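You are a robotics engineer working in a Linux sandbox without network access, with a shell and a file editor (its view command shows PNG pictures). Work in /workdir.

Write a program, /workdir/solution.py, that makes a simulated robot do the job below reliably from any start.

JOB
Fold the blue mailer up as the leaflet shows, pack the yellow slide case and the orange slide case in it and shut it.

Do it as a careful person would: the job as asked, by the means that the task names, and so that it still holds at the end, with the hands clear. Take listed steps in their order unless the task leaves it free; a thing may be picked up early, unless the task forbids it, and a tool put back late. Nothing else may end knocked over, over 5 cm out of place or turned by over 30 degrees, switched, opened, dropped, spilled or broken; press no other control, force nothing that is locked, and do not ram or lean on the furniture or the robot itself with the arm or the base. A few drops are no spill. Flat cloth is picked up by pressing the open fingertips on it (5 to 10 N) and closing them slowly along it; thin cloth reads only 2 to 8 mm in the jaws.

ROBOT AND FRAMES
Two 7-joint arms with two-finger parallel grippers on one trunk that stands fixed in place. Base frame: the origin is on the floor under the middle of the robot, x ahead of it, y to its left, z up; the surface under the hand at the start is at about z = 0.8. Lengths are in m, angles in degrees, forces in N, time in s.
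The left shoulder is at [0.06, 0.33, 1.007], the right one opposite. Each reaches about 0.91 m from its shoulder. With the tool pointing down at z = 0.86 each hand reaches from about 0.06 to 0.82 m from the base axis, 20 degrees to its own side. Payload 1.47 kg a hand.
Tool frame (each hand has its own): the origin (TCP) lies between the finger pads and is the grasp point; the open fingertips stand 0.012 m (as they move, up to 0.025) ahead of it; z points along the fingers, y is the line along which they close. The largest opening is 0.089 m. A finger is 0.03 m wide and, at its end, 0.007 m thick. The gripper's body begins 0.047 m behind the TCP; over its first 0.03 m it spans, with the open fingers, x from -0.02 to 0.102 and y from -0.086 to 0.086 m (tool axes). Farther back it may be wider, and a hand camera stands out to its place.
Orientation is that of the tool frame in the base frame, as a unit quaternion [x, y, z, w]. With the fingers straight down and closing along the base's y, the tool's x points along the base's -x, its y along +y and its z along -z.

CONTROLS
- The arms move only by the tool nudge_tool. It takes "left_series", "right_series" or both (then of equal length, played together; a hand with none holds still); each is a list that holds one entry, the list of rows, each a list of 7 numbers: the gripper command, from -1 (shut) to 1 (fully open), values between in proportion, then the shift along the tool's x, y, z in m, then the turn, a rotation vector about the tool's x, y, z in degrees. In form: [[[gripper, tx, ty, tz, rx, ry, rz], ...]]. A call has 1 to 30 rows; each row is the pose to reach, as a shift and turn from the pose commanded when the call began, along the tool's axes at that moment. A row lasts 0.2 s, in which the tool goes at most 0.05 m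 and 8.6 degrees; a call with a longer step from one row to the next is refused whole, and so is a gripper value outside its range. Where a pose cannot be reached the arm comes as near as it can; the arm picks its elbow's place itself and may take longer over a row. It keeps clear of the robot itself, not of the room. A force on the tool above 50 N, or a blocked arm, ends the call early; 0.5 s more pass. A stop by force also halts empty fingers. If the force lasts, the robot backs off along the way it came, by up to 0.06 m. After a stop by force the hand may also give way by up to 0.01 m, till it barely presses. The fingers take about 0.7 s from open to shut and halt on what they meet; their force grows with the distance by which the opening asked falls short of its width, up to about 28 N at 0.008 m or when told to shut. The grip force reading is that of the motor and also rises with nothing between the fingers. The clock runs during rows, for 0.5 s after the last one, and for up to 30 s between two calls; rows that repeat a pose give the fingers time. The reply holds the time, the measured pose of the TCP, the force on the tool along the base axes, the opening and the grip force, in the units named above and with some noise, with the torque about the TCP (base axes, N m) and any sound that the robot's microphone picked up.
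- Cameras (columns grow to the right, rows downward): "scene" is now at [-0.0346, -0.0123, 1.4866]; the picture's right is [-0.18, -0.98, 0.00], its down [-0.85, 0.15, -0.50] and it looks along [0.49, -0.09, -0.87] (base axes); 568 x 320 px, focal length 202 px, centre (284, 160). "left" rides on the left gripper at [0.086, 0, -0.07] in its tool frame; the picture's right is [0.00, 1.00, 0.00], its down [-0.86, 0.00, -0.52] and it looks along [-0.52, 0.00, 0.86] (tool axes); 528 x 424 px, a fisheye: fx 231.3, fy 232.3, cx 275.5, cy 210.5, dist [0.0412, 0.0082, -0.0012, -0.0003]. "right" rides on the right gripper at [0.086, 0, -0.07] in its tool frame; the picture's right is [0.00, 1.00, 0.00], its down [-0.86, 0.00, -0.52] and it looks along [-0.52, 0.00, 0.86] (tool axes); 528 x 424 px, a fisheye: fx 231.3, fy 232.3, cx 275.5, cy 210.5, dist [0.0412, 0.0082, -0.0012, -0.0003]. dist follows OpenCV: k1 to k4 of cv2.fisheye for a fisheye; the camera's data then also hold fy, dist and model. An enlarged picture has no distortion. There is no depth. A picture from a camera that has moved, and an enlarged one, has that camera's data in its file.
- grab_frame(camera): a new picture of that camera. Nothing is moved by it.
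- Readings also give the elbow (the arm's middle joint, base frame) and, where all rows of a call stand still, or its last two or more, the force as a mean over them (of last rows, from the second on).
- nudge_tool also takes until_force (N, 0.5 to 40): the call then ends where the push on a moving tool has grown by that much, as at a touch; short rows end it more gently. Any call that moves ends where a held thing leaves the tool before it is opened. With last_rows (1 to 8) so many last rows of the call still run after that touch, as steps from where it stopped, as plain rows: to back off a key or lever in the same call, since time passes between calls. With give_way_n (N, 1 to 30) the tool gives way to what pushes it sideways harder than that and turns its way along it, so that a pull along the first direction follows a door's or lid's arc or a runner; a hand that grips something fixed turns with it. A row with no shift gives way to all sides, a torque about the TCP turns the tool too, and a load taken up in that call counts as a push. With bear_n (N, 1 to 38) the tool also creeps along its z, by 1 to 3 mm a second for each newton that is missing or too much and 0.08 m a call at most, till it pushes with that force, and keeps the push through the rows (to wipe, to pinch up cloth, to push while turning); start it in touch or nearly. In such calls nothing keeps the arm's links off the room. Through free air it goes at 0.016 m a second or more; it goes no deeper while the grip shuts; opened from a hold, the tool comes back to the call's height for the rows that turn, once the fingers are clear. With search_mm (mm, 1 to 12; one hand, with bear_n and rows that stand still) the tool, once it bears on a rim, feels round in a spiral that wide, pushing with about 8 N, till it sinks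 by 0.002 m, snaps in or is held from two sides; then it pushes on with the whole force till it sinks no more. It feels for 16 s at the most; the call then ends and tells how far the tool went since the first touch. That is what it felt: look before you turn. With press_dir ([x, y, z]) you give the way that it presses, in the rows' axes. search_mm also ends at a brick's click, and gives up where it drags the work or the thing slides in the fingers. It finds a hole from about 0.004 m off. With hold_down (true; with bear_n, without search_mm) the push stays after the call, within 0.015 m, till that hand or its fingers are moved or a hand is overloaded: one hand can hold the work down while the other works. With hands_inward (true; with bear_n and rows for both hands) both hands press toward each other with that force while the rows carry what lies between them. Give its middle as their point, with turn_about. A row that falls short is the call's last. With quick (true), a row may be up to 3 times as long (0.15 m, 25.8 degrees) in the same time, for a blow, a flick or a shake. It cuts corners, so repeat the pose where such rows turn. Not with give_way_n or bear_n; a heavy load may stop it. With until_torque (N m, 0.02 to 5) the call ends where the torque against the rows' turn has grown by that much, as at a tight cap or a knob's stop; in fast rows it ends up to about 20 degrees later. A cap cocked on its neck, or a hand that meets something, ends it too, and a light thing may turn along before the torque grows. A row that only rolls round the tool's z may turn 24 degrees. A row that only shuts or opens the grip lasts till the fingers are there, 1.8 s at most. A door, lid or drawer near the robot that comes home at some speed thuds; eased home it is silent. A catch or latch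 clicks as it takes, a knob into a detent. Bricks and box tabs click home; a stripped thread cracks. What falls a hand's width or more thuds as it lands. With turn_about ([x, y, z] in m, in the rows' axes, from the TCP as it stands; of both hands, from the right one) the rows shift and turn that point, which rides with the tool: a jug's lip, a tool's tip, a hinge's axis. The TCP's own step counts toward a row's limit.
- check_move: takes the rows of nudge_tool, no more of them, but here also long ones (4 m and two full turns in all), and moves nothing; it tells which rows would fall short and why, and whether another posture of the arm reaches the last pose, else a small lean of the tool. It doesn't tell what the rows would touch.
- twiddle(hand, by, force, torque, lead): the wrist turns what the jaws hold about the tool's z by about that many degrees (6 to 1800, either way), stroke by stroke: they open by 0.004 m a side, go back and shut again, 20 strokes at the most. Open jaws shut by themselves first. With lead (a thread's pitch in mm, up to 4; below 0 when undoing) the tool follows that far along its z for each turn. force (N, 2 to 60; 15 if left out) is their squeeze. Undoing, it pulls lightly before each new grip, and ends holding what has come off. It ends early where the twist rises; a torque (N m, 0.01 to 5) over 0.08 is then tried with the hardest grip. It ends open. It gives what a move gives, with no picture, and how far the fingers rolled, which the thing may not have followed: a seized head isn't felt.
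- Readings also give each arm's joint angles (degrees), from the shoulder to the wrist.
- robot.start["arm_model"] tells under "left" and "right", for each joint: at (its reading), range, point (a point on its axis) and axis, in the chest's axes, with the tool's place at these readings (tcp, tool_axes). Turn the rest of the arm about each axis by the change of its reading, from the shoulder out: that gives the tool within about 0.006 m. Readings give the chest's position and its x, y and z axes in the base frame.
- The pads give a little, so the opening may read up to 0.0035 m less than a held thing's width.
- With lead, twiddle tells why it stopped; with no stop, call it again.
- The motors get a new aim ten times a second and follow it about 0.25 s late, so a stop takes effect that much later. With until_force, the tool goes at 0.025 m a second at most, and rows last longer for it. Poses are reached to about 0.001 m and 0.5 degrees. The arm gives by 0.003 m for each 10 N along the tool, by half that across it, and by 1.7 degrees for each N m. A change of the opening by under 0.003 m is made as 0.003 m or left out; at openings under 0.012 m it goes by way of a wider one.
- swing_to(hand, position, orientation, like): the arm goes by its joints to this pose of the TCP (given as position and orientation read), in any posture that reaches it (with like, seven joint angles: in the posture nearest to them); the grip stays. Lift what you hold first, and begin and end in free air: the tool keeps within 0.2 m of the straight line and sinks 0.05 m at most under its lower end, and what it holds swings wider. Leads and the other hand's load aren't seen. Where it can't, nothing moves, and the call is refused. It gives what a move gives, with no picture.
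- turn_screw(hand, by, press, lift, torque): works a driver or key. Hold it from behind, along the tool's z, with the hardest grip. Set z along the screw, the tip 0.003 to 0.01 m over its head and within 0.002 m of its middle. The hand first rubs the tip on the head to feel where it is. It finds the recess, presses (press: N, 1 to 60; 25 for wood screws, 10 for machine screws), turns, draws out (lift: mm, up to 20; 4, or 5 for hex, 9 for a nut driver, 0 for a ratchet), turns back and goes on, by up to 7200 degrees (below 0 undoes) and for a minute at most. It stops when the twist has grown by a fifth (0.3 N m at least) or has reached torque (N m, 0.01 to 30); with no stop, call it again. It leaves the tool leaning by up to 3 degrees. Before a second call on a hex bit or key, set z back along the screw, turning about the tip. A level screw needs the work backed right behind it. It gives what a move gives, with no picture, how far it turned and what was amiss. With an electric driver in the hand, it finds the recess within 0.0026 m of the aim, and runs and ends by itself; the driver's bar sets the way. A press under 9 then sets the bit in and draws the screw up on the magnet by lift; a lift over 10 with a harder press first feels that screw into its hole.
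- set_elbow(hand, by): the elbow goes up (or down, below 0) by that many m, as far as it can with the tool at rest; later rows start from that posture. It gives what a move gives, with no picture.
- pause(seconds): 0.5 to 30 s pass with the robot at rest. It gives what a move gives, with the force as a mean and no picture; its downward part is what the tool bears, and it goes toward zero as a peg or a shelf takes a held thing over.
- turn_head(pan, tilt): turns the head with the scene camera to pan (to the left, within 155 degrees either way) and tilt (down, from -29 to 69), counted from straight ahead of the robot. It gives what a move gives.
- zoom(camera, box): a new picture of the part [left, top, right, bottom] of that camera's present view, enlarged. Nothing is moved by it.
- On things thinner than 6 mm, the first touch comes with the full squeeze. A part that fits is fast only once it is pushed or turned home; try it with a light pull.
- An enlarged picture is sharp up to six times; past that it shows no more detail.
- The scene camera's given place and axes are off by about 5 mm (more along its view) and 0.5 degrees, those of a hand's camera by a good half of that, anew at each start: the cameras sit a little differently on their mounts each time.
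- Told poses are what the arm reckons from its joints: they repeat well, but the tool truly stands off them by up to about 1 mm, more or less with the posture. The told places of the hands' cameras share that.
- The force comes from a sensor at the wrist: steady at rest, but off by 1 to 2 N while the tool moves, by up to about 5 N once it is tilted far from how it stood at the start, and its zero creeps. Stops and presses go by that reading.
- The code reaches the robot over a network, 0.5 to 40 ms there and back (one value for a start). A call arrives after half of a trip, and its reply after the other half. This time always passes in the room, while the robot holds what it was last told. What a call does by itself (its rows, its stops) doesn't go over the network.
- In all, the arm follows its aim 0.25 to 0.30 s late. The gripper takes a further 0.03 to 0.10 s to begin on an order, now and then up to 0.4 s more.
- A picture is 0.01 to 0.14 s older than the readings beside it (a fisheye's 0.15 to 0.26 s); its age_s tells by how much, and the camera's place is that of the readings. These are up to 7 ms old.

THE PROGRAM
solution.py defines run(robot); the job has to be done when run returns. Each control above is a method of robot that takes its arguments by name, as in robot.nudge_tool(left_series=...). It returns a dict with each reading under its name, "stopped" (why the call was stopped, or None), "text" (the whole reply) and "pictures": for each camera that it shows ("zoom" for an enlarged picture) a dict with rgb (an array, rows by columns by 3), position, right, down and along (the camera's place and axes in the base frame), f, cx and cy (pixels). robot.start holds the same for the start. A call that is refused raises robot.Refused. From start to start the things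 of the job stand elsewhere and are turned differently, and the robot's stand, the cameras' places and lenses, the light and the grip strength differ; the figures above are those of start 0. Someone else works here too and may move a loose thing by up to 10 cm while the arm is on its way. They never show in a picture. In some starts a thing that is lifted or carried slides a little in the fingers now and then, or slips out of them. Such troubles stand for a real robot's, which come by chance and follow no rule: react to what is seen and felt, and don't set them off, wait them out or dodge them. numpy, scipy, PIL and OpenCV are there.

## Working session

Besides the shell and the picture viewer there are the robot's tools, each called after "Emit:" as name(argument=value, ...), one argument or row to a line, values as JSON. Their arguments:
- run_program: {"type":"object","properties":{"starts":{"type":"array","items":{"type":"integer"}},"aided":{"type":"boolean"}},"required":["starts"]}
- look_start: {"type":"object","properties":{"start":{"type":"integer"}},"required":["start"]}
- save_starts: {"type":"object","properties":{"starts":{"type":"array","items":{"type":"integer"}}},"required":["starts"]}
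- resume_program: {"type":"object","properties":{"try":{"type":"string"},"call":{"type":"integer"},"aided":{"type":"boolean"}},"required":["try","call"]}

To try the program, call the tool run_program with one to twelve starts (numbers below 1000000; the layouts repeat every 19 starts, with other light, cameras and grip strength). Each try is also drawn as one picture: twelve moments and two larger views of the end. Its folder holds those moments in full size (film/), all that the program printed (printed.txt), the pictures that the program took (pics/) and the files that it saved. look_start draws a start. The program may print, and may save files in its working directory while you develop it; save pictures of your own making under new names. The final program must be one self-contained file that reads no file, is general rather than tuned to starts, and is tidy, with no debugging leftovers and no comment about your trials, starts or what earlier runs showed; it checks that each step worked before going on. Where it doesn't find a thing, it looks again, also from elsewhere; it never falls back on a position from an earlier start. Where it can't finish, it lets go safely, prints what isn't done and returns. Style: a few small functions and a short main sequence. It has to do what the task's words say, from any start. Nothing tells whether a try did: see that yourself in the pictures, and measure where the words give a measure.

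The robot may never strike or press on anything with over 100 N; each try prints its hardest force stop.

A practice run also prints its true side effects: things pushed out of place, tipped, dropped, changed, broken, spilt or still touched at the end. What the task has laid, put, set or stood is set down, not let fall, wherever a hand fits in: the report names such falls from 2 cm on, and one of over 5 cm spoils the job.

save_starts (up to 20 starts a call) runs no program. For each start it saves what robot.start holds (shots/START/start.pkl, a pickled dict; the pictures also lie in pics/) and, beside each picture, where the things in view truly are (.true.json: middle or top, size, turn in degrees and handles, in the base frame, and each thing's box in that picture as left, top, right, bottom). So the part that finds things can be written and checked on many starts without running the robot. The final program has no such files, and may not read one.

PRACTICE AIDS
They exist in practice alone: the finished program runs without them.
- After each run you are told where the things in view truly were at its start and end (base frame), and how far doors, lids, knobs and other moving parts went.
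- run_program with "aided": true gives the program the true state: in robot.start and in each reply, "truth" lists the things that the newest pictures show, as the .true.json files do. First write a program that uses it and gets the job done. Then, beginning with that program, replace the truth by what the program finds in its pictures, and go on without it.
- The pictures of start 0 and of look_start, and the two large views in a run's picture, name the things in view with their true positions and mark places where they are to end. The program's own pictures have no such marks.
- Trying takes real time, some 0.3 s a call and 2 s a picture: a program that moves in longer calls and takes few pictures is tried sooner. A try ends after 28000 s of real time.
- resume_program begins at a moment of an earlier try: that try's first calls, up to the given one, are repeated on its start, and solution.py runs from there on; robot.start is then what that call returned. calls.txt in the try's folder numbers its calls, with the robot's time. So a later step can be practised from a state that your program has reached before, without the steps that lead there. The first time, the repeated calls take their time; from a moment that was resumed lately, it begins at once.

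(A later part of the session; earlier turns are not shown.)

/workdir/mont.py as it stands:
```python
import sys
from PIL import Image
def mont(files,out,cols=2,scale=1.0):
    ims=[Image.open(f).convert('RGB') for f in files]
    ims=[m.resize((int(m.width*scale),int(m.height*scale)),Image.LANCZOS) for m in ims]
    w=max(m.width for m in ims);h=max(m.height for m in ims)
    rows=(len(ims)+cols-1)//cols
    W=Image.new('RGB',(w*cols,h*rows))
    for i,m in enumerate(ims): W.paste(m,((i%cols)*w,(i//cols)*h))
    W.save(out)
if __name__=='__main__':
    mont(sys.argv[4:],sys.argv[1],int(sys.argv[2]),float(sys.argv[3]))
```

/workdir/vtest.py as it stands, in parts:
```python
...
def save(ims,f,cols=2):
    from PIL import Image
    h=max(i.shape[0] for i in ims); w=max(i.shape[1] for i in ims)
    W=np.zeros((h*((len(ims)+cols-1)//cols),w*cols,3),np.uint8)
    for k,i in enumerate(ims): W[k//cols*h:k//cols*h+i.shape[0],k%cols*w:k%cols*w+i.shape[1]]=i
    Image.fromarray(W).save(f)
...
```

```bash
cd /workdir && for t in 078 079; do f=""; g=""; for d in runs/${t}_start*; do f="$f $(ls $d/pics/*_right.png | tail -4 | head -1)"; g="$g $(ls $d/pics/*_right.png | tail -1)"; done; python mont.py chk_${t}_open.png 4 0.6 $f; python mont.py chk_${t}_shut.png 4 0.6 $g; done; cat runs/079_start*/printed.txt runs/078_start*/printed.txt | wc -c; cmp solution.py old/final_078.py && echo same
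```

```text
0
same
```

View /workdir/chk_079_open.png

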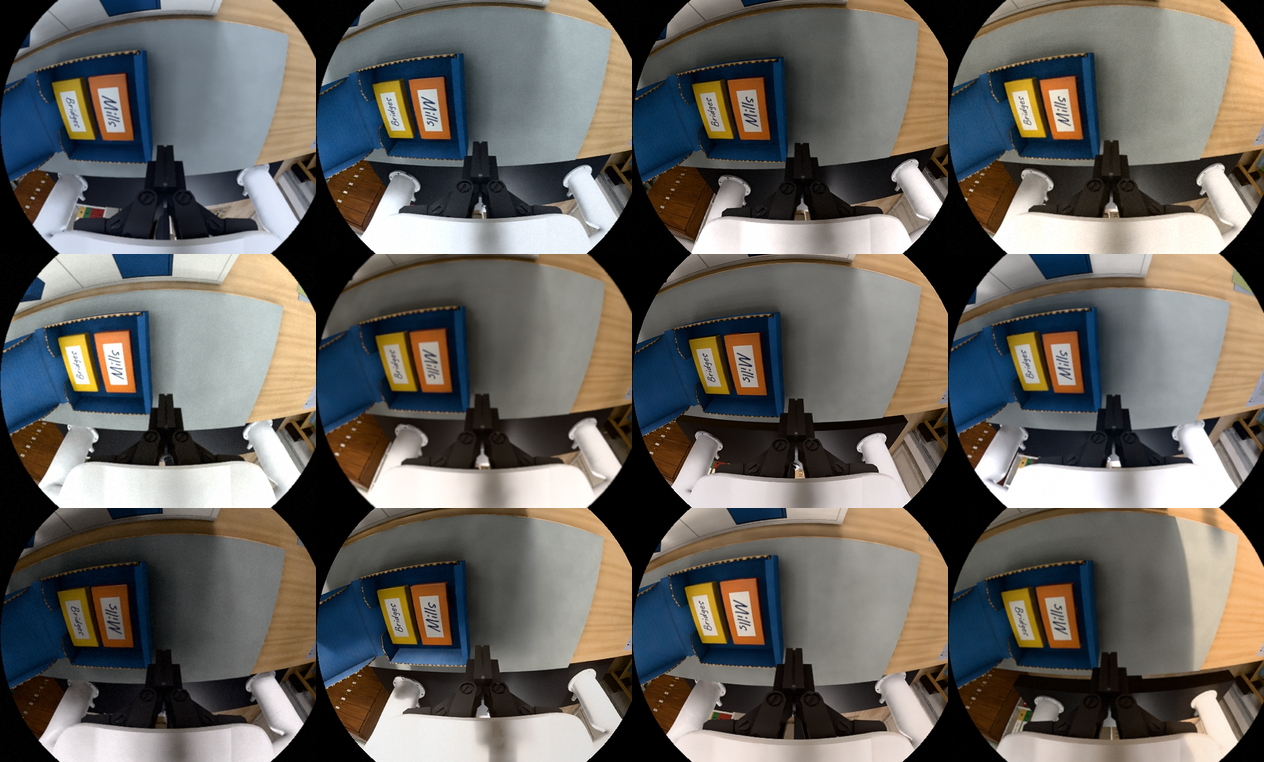

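View /workdir/chk_078_open.png

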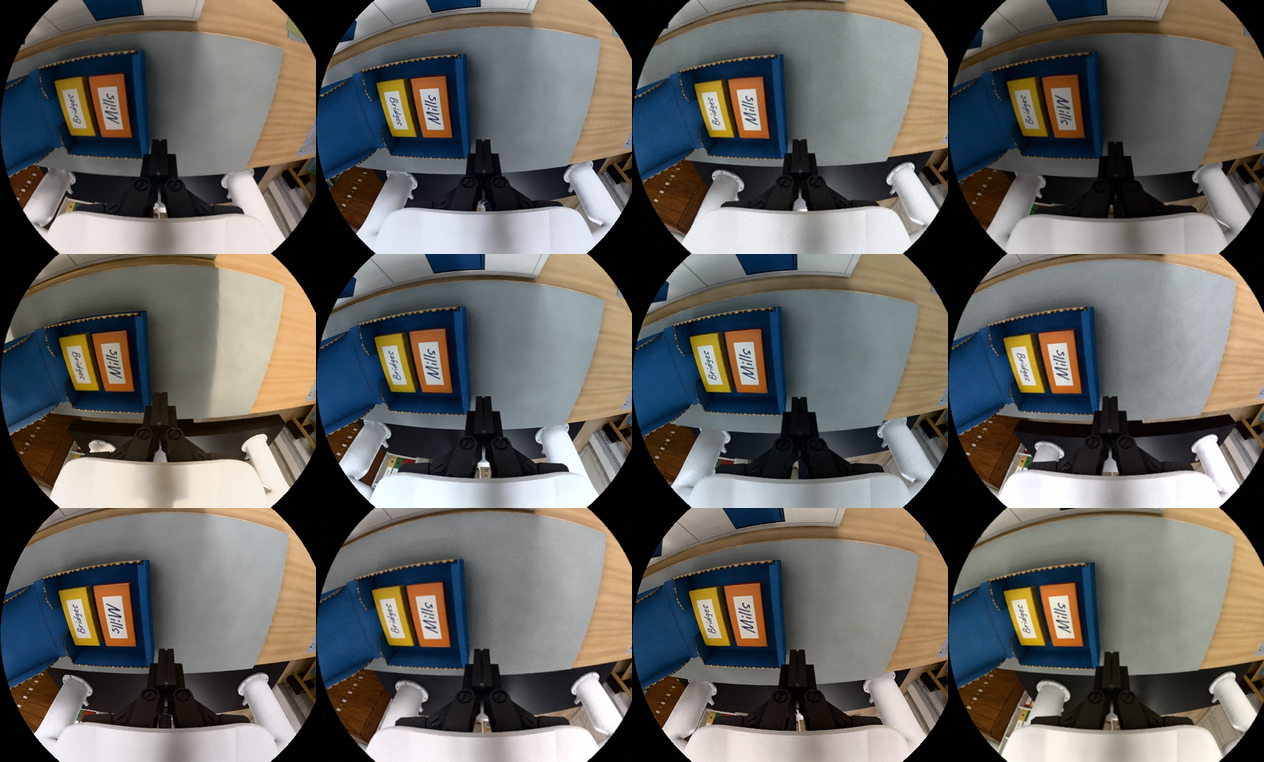

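View /workdir/chk_079_shut.png

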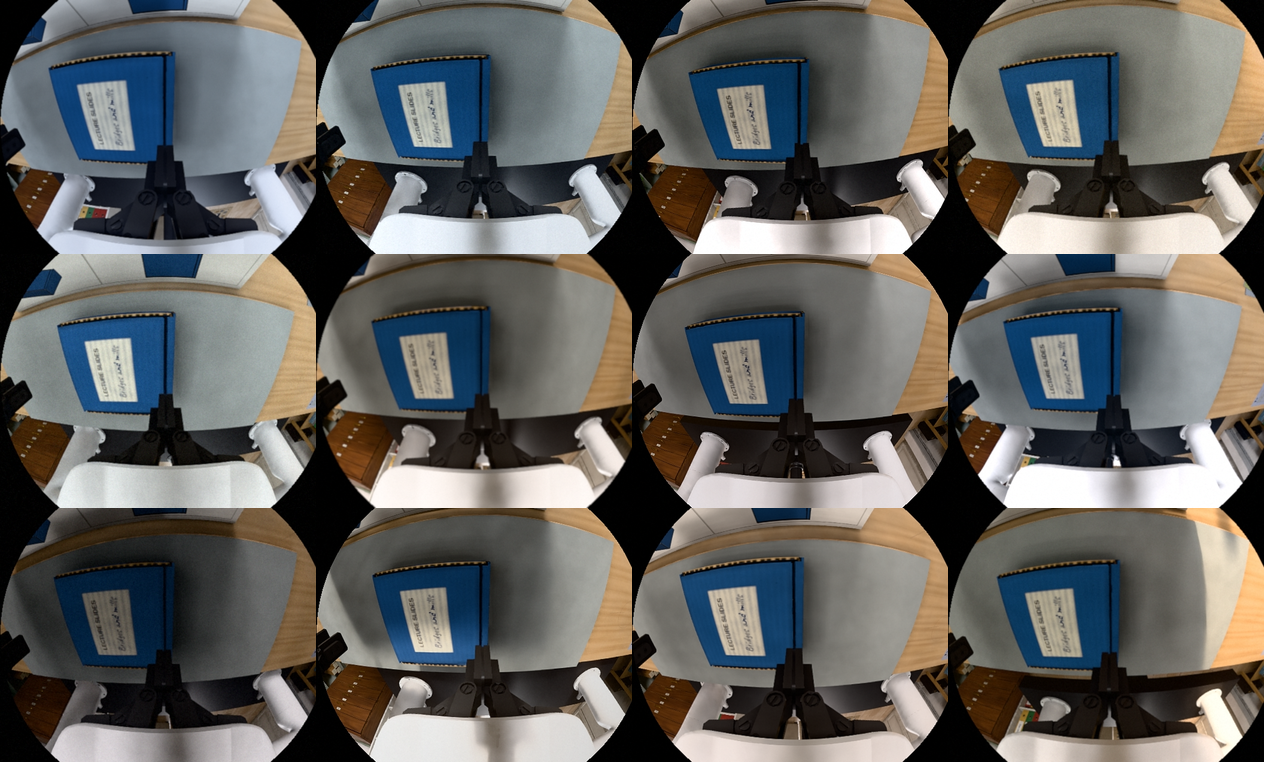

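```bash
cd /workdir && python - <<'E'
import glob,json,os,numpy as np
from PIL import Image
import solution as S
for d in sorted(glob.glob('runs/07[89]_start*')):
    calls=[l.split() for l in open(d+'/calls.txt')]
    pauses=[int(c[0]) for c in calls if c[3]=='pause']
    # packing lies between the back wall's pause and the lid's pause
    a,b=pauses[-2],pauses[-1]
    n=sum(1 for c in calls if a<int(c[0])<b and c[3]=='grab_frame')
    pre=sum(1 for c in calls if int(c[0])<a and c[3]=='grab_frame')
    print(d,'calls',len(calls),'pauses',len(pauses),'pics before',pre,'pics packing',n)
E
echo; awk '{printf "%s:%s%s ", $1,$2,substr($4,1,1)}' runs/078_start287/calls.txt | fold -w 200
```

```text
runs/078_start280 calls 400 pauses 12 pics before 41 pics packing 28
runs/078_start281 calls 390 pauses 12 pics before 41 pics packing 24
runs/078_start282 calls 387 pauses 12 pics before 39 pics packing 28
runs/078_start283 calls 382 pauses 12 pics before 41 pics packing 24
runs/078_start284 calls 392 pauses 12 pics before 39 pics packing 28
runs/078_start285 calls 392 pauses 12 pics before 41 pics packing 28
runs/078_start286 calls 417 pauses 12 pics before 41 pics packing 32
runs/078_start287 calls 388 pauses 12 pics before 39 pics packing 28
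runs/078_start288 calls 360 pauses 12 pics before 39 pics packing 24
runs/078_start289 calls 365 pauses 12 pics before 39 pics packing 24
runs/078_start290 calls 401 pauses 12 pics before 41 pics packing 28
runs/078_start291 calls 373 pauses 12 pics before 39 pics packing 24
runs/079_start292 calls 388 pauses 12 pics before 41 pics packing 24
runs/079_start293 calls 392 pauses 12 pics before 45 pics packing 24
runs/079_start294 calls 430 pauses 13 pics before 41 pics packing 32
runs/079_start295 calls 362 pauses 12 pics before 39 pics packing 24
runs/079_start296 calls 383 pauses 12 pics before 41 pics packing 24
runs/079_start297 calls 365 pauses 12 pics before 39 pics packing 24
runs/079_start298 calls 405 pauses 12 pics before 39 pics packing 32
runs/079_start299 calls 380 pauses 12 pics before 41 pics packing 24
runs/079_start300 calls 407 pauses 12 pics before 41 pics packing 29
runs/079_start301 calls 364 pauses 12 pics before 39 pics packing 24
runs/079_start302 calls 378 pauses 12 pics before 41 pics packing 24
runs/079_start303 calls 369 pauses 12 pics before 39 pics packing 24

1:0.1g 2:0.1g 3:0.1g 4:3.5n 5:5.3s 6:6.5n 7:6.5g 8:6.5g 9:9.7n 10:10.9n 11:10.9g 12:10.9g 13:14.1n 14:15.6s 15:16.8n 16:16.8g 17:16.8g 18:19.5n 19:21.3n 20:23.8n 21:26.6n 22:27.7n 23:27.7g 24:29.1n 25
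:30.2n 26:30.3g 27:31.9g 28:32.0g 29:36.0n 30:37.1n 31:37.1g 32:39.9n 33:41.6n 34:42.8n 35:43.9n 36:44.9n 37:45.6n 38:46.4n 39:47.1n 40:47.9n 41:47.9g 42:51.2n 43:53.0n 44:54.1n 45:55.7n 46:57.2n 47:5
8.0n 48:59.9n 49:61.7n 50:65.4n 51:66.4n 52:78.9p 53:80.6n 54:82.4n 55:83.5n 56:83.5g 57:84.9n 58:86.1n 59:86.1g 60:90.9n 61:92.6n 62:93.8n 63:95.3n 64:96.3n 65:97.0n 66:97.8n 67:98.5n 68:100.5n 69:10
2.5n 70:106.2n 71:107.2n 72:108.1n 73:108.8n 74:121.4p 75:123.1n 76:125.0n 77:126.2n 78:126.2g 79:127.6n 80:128.7n 81:128.8g 82:135.5n 83:137.2n 84:141.0n 85:145.5p 86:147.1n 87:149.6n 88:151.3n 89:15
5.9n 90:160.4p 91:162.7n 92:164.8n 93:166.0n 94:166.0g 95:167.4n 96:168.5n 97:168.5g 98:176.7n 99:181.1n 100:182.2n 101:182.2g 102:185.1n 103:186.8n 104:188.0n 105:188.9n 106:189.9n 107:190.7n 108:191
.4n 109:191.4g 110:196.0n 111:197.7n 112:201.6n 113:206.2p 114:207.7n 115:210.1n 116:211.8n 117:215.7n 118:220.2p 119:221.7n 120:223.7n 121:224.8n 122:224.8g 123:226.2n 124:227.4n 125:227.4g 126:235.7
n 127:237.4n 128:238.6n 129:240.1n 130:241.1n 131:242.6n 132:244.5n 133:246.7n 134:251.8n 135:253.8n 136:258.1n 137:259.2n 138:259.2g 139:260.6n 140:261.8n 141:261.8g 142:270.2n 143:271.9n 144:275.3n 
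145:280.0n 146:281.8n 147:283.6n 148:288.1p 149:292.4n 150:295.6n 151:297.1n 152:299.7n 153:301.4n 154:303.1n 155:304.1n 156:305.3n 157:306.4n 158:308.1n 159:309.1n 160:310.8n 161:312.4n 162:313.5n 16
3:313.6g 164:314.9n 165:316.1n 166:316.1g 167:321.8n 168:324.1n 169:325.7n 170:330.8n 171:332.0n 172:332.0g 173:335.4n 174:337.1n 175:338.3n 176:339.4n 177:340.4n 178:341.3n 179:342.3n 180:343.0n 181:
343.8n 182:344.5n 183:345.3n 184:345.3g 185:349.8n 186:351.5n 187:352.7n 188:354.2n 189:355.0n 190:355.7n 191:357.7n 192:359.4n 193:363.8n 194:364.8n 195:365.5n 196:366.3n 197:372.8p 198:374.5n 199:37
6.3n 200:377.4n 201:377.4g 202:379.0n 203:380.1n 204:380.1g 205:386.2n 206:387.9n 207:389.1n 208:390.6n 209:392.1n 210:394.1n 211:395.8n 212:400.2n 213:401.1n 214:407.6p 215:409.4n 216:411.1n 217:412.
3n 218:412.3g 219:413.8n 220:415.0n 221:415.0g 222:423.0n 223:424.7n 224:425.9n 225:427.4n 226:428.4n 227:430.3n 228:432.1n 229:434.4n 230:435.2n 231:436.2p 232:437.9n 233:441.7n 234:442.8n 235:442.9g
 236:445.0n 237:446.2n 238:446.2g 239:452.7n 240:455.1n 241:456.2n 242:456.2g 243:460.1n 244:461.9n 245:462.9n 246:463.8n 247:464.8n 248:465.5n 249:466.3n 250:467.0n 251:467.8n 252:467.8g 253:474.3n 2
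54:476.1n 255:479.0n 256:484.9n 257:489.4p 258:492.0n 259:493.6n 260:495.3n 261:496.5n 262:496.5g 263:498.0n 264:499.2n 265:499.2g 266:505.4n 267:506.6n 268:506.6g 269:508.8n 270:509.9n 271:509.9g 272
:514.7n 273:515.8n 274:515.8g 275:519.1n 276:520.5n 277:520.5g 278:526.9n 279:529.8n 280:531.0n 281:532.5n 282:534.5n 283:534.5g 284:538.2n 285:538.2g 286:540.3n 287:545.8n 288:547.4n 289:548.5n 290:5
50.9n 291:552.0n 292:552.0g 293:553.4n 294:554.6n 295:554.6g 296:559.5n 297:560.6n 298:560.6g 299:562.6n 300:563.9n 301:563.9g 302:566.6n 303:567.8n 304:567.8g 305:569.1n 306:570.3n 307:570.3g 308:575
.5n 309:576.7n 310:576.7g 311:579.1n 312:580.5n 313:580.5g 314:583.8n 315:586.6n 316:587.7n 317:588.7n 318:591.1n 319:594.3n 320:595.4n 321:595.4g 322:596.8n 323:598.0n 324:598.0g 325:603.7n 326:604.9
n 327:604.9g 328:607.2n 329:608.6n 330:608.6g 331:610.8n 332:613.6n 333:614.5n 334:616.3n 335:618.3n 336:618.3g 337:620.6n 338:620.6g 339:622.6n 340:626.0n 341:627.3n 342:628.5n 343:629.8n 344:631.0n 
345:631.0g 346:633.2n 347:634.3n 348:634.4g 349:638.5n 350:639.7n 351:639.7g 352:642.0n 353:643.3n 354:643.4g 355:645.6n 356:646.8n 357:646.8g 358:649.0n 359:650.1n 360:650.1g 361:657.0n 362:658.5n 36
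3:660.3n 364:667.0n 365:669.1n 366:673.5n 367:675.6n 368:676.3n 369:678.2n 370:679.2n 371:679.9n 372:680.7n 373:681.4n 374:683.4n 375:684.5n 376:693.0p 377:697.0n 378:700.3n 379:701.5n 380:701.5g 381:
702.8n 382:704.0n 383:704.0g 384:705.3n 385:706.5n 386:706.5g 387:711.9n 388:714.0n 
```

```bash
cd /workdir && python - <<'E'
import glob,json,numpy as np
from PIL import Image, ImageDraw
def sheet(runs,out):
    rows=[]
    for d in runs:
        calls=[l.split() for l in open(d+'/calls.txt')]
        pauses=[int(c[0]) for c in calls if c[3]=='pause']
        a=pauses[-2]
        n=sum(1 for c in calls if a<int(c[0]) and c[3]=='grab_frame')
        fs=sorted(glob.glob(d+'/pics/*_right.png'))[-n:]
        fs=fs[2:-5]
        ims=[]
        for f in fs:
            m=Image.open(f).convert('RGB').crop((60,20,470,330)).resize((123,93),Image.LANCZOS)
            ImageDraw.Draw(m).text((1,1),d[-3:]+':'+f.split('/')[-1][:3],fill=(255,0,0)); ims.append(m)
        rows+= [ims[:14],ims[14:]]
    W=Image.new('RGB',(123*14,93*len(rows)))
    for r,ims in enumerate(rows):
        for c,m in enumerate(ims): W.paste(m,(123*c,93*r))
    W.save(out)
sheet(['runs/078_start%d'%s for s in (280,282,284,285,286,287)],'chk_a.png')
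sheet(['runs/078_start290']+['runs/079_start%d'%s for s in (294,298,300)],'chk_b.png')
E
```

```text
(no output)
```

View /workdir/chk_a.png

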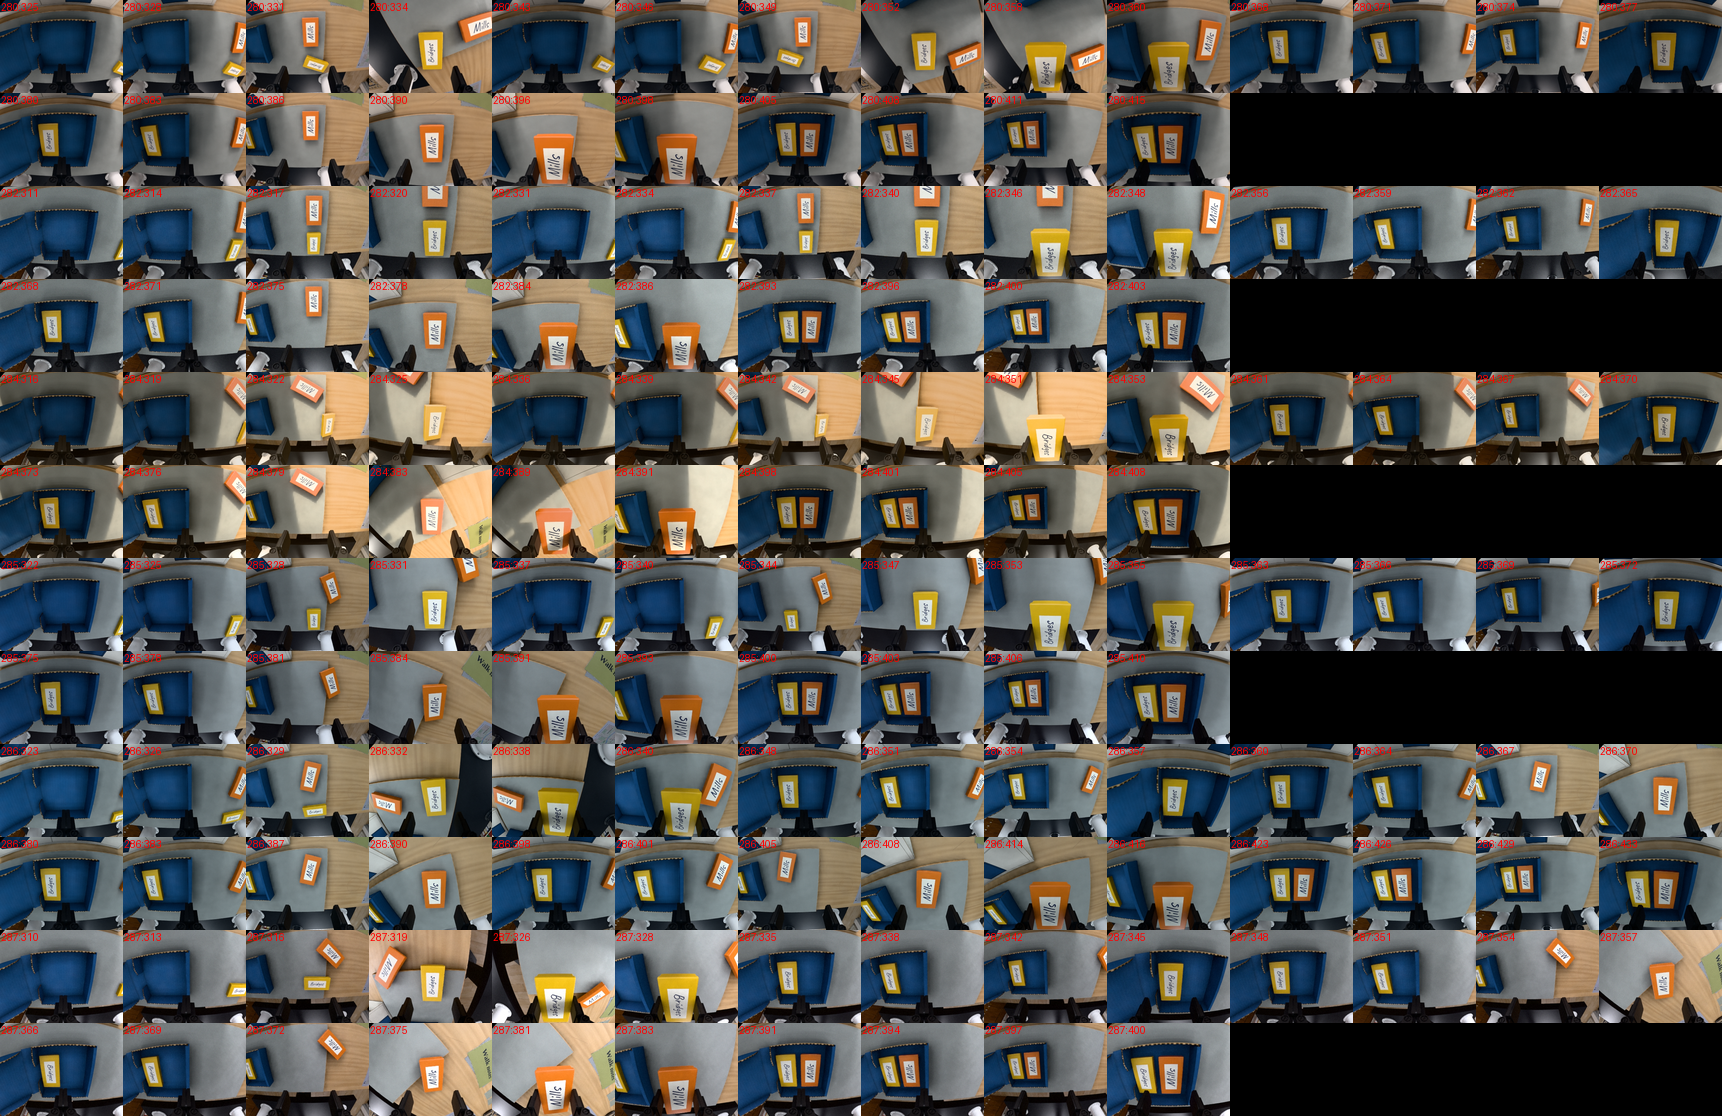

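View /workdir/chk_b.png

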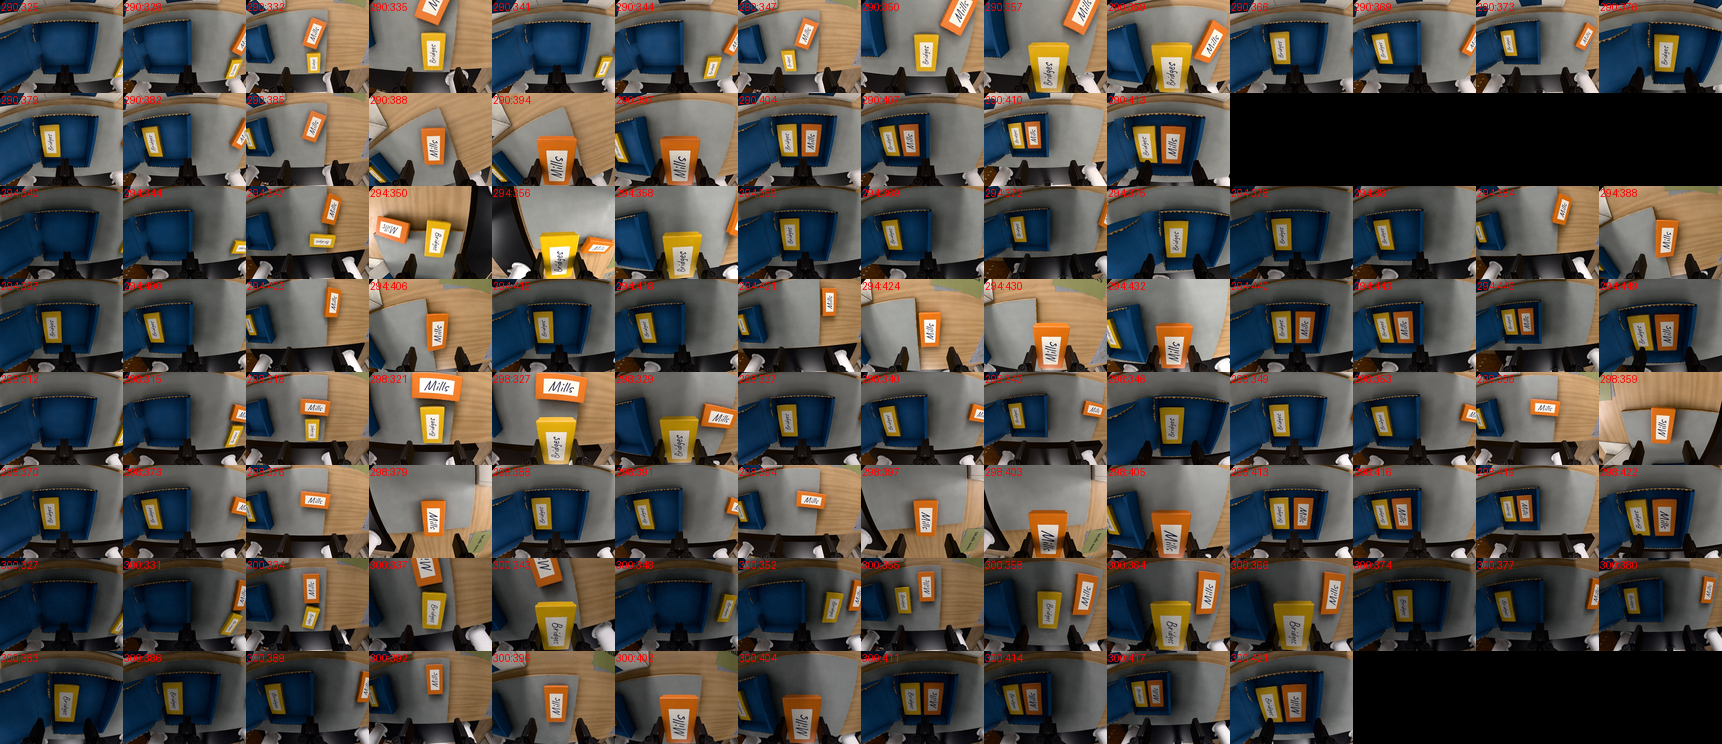

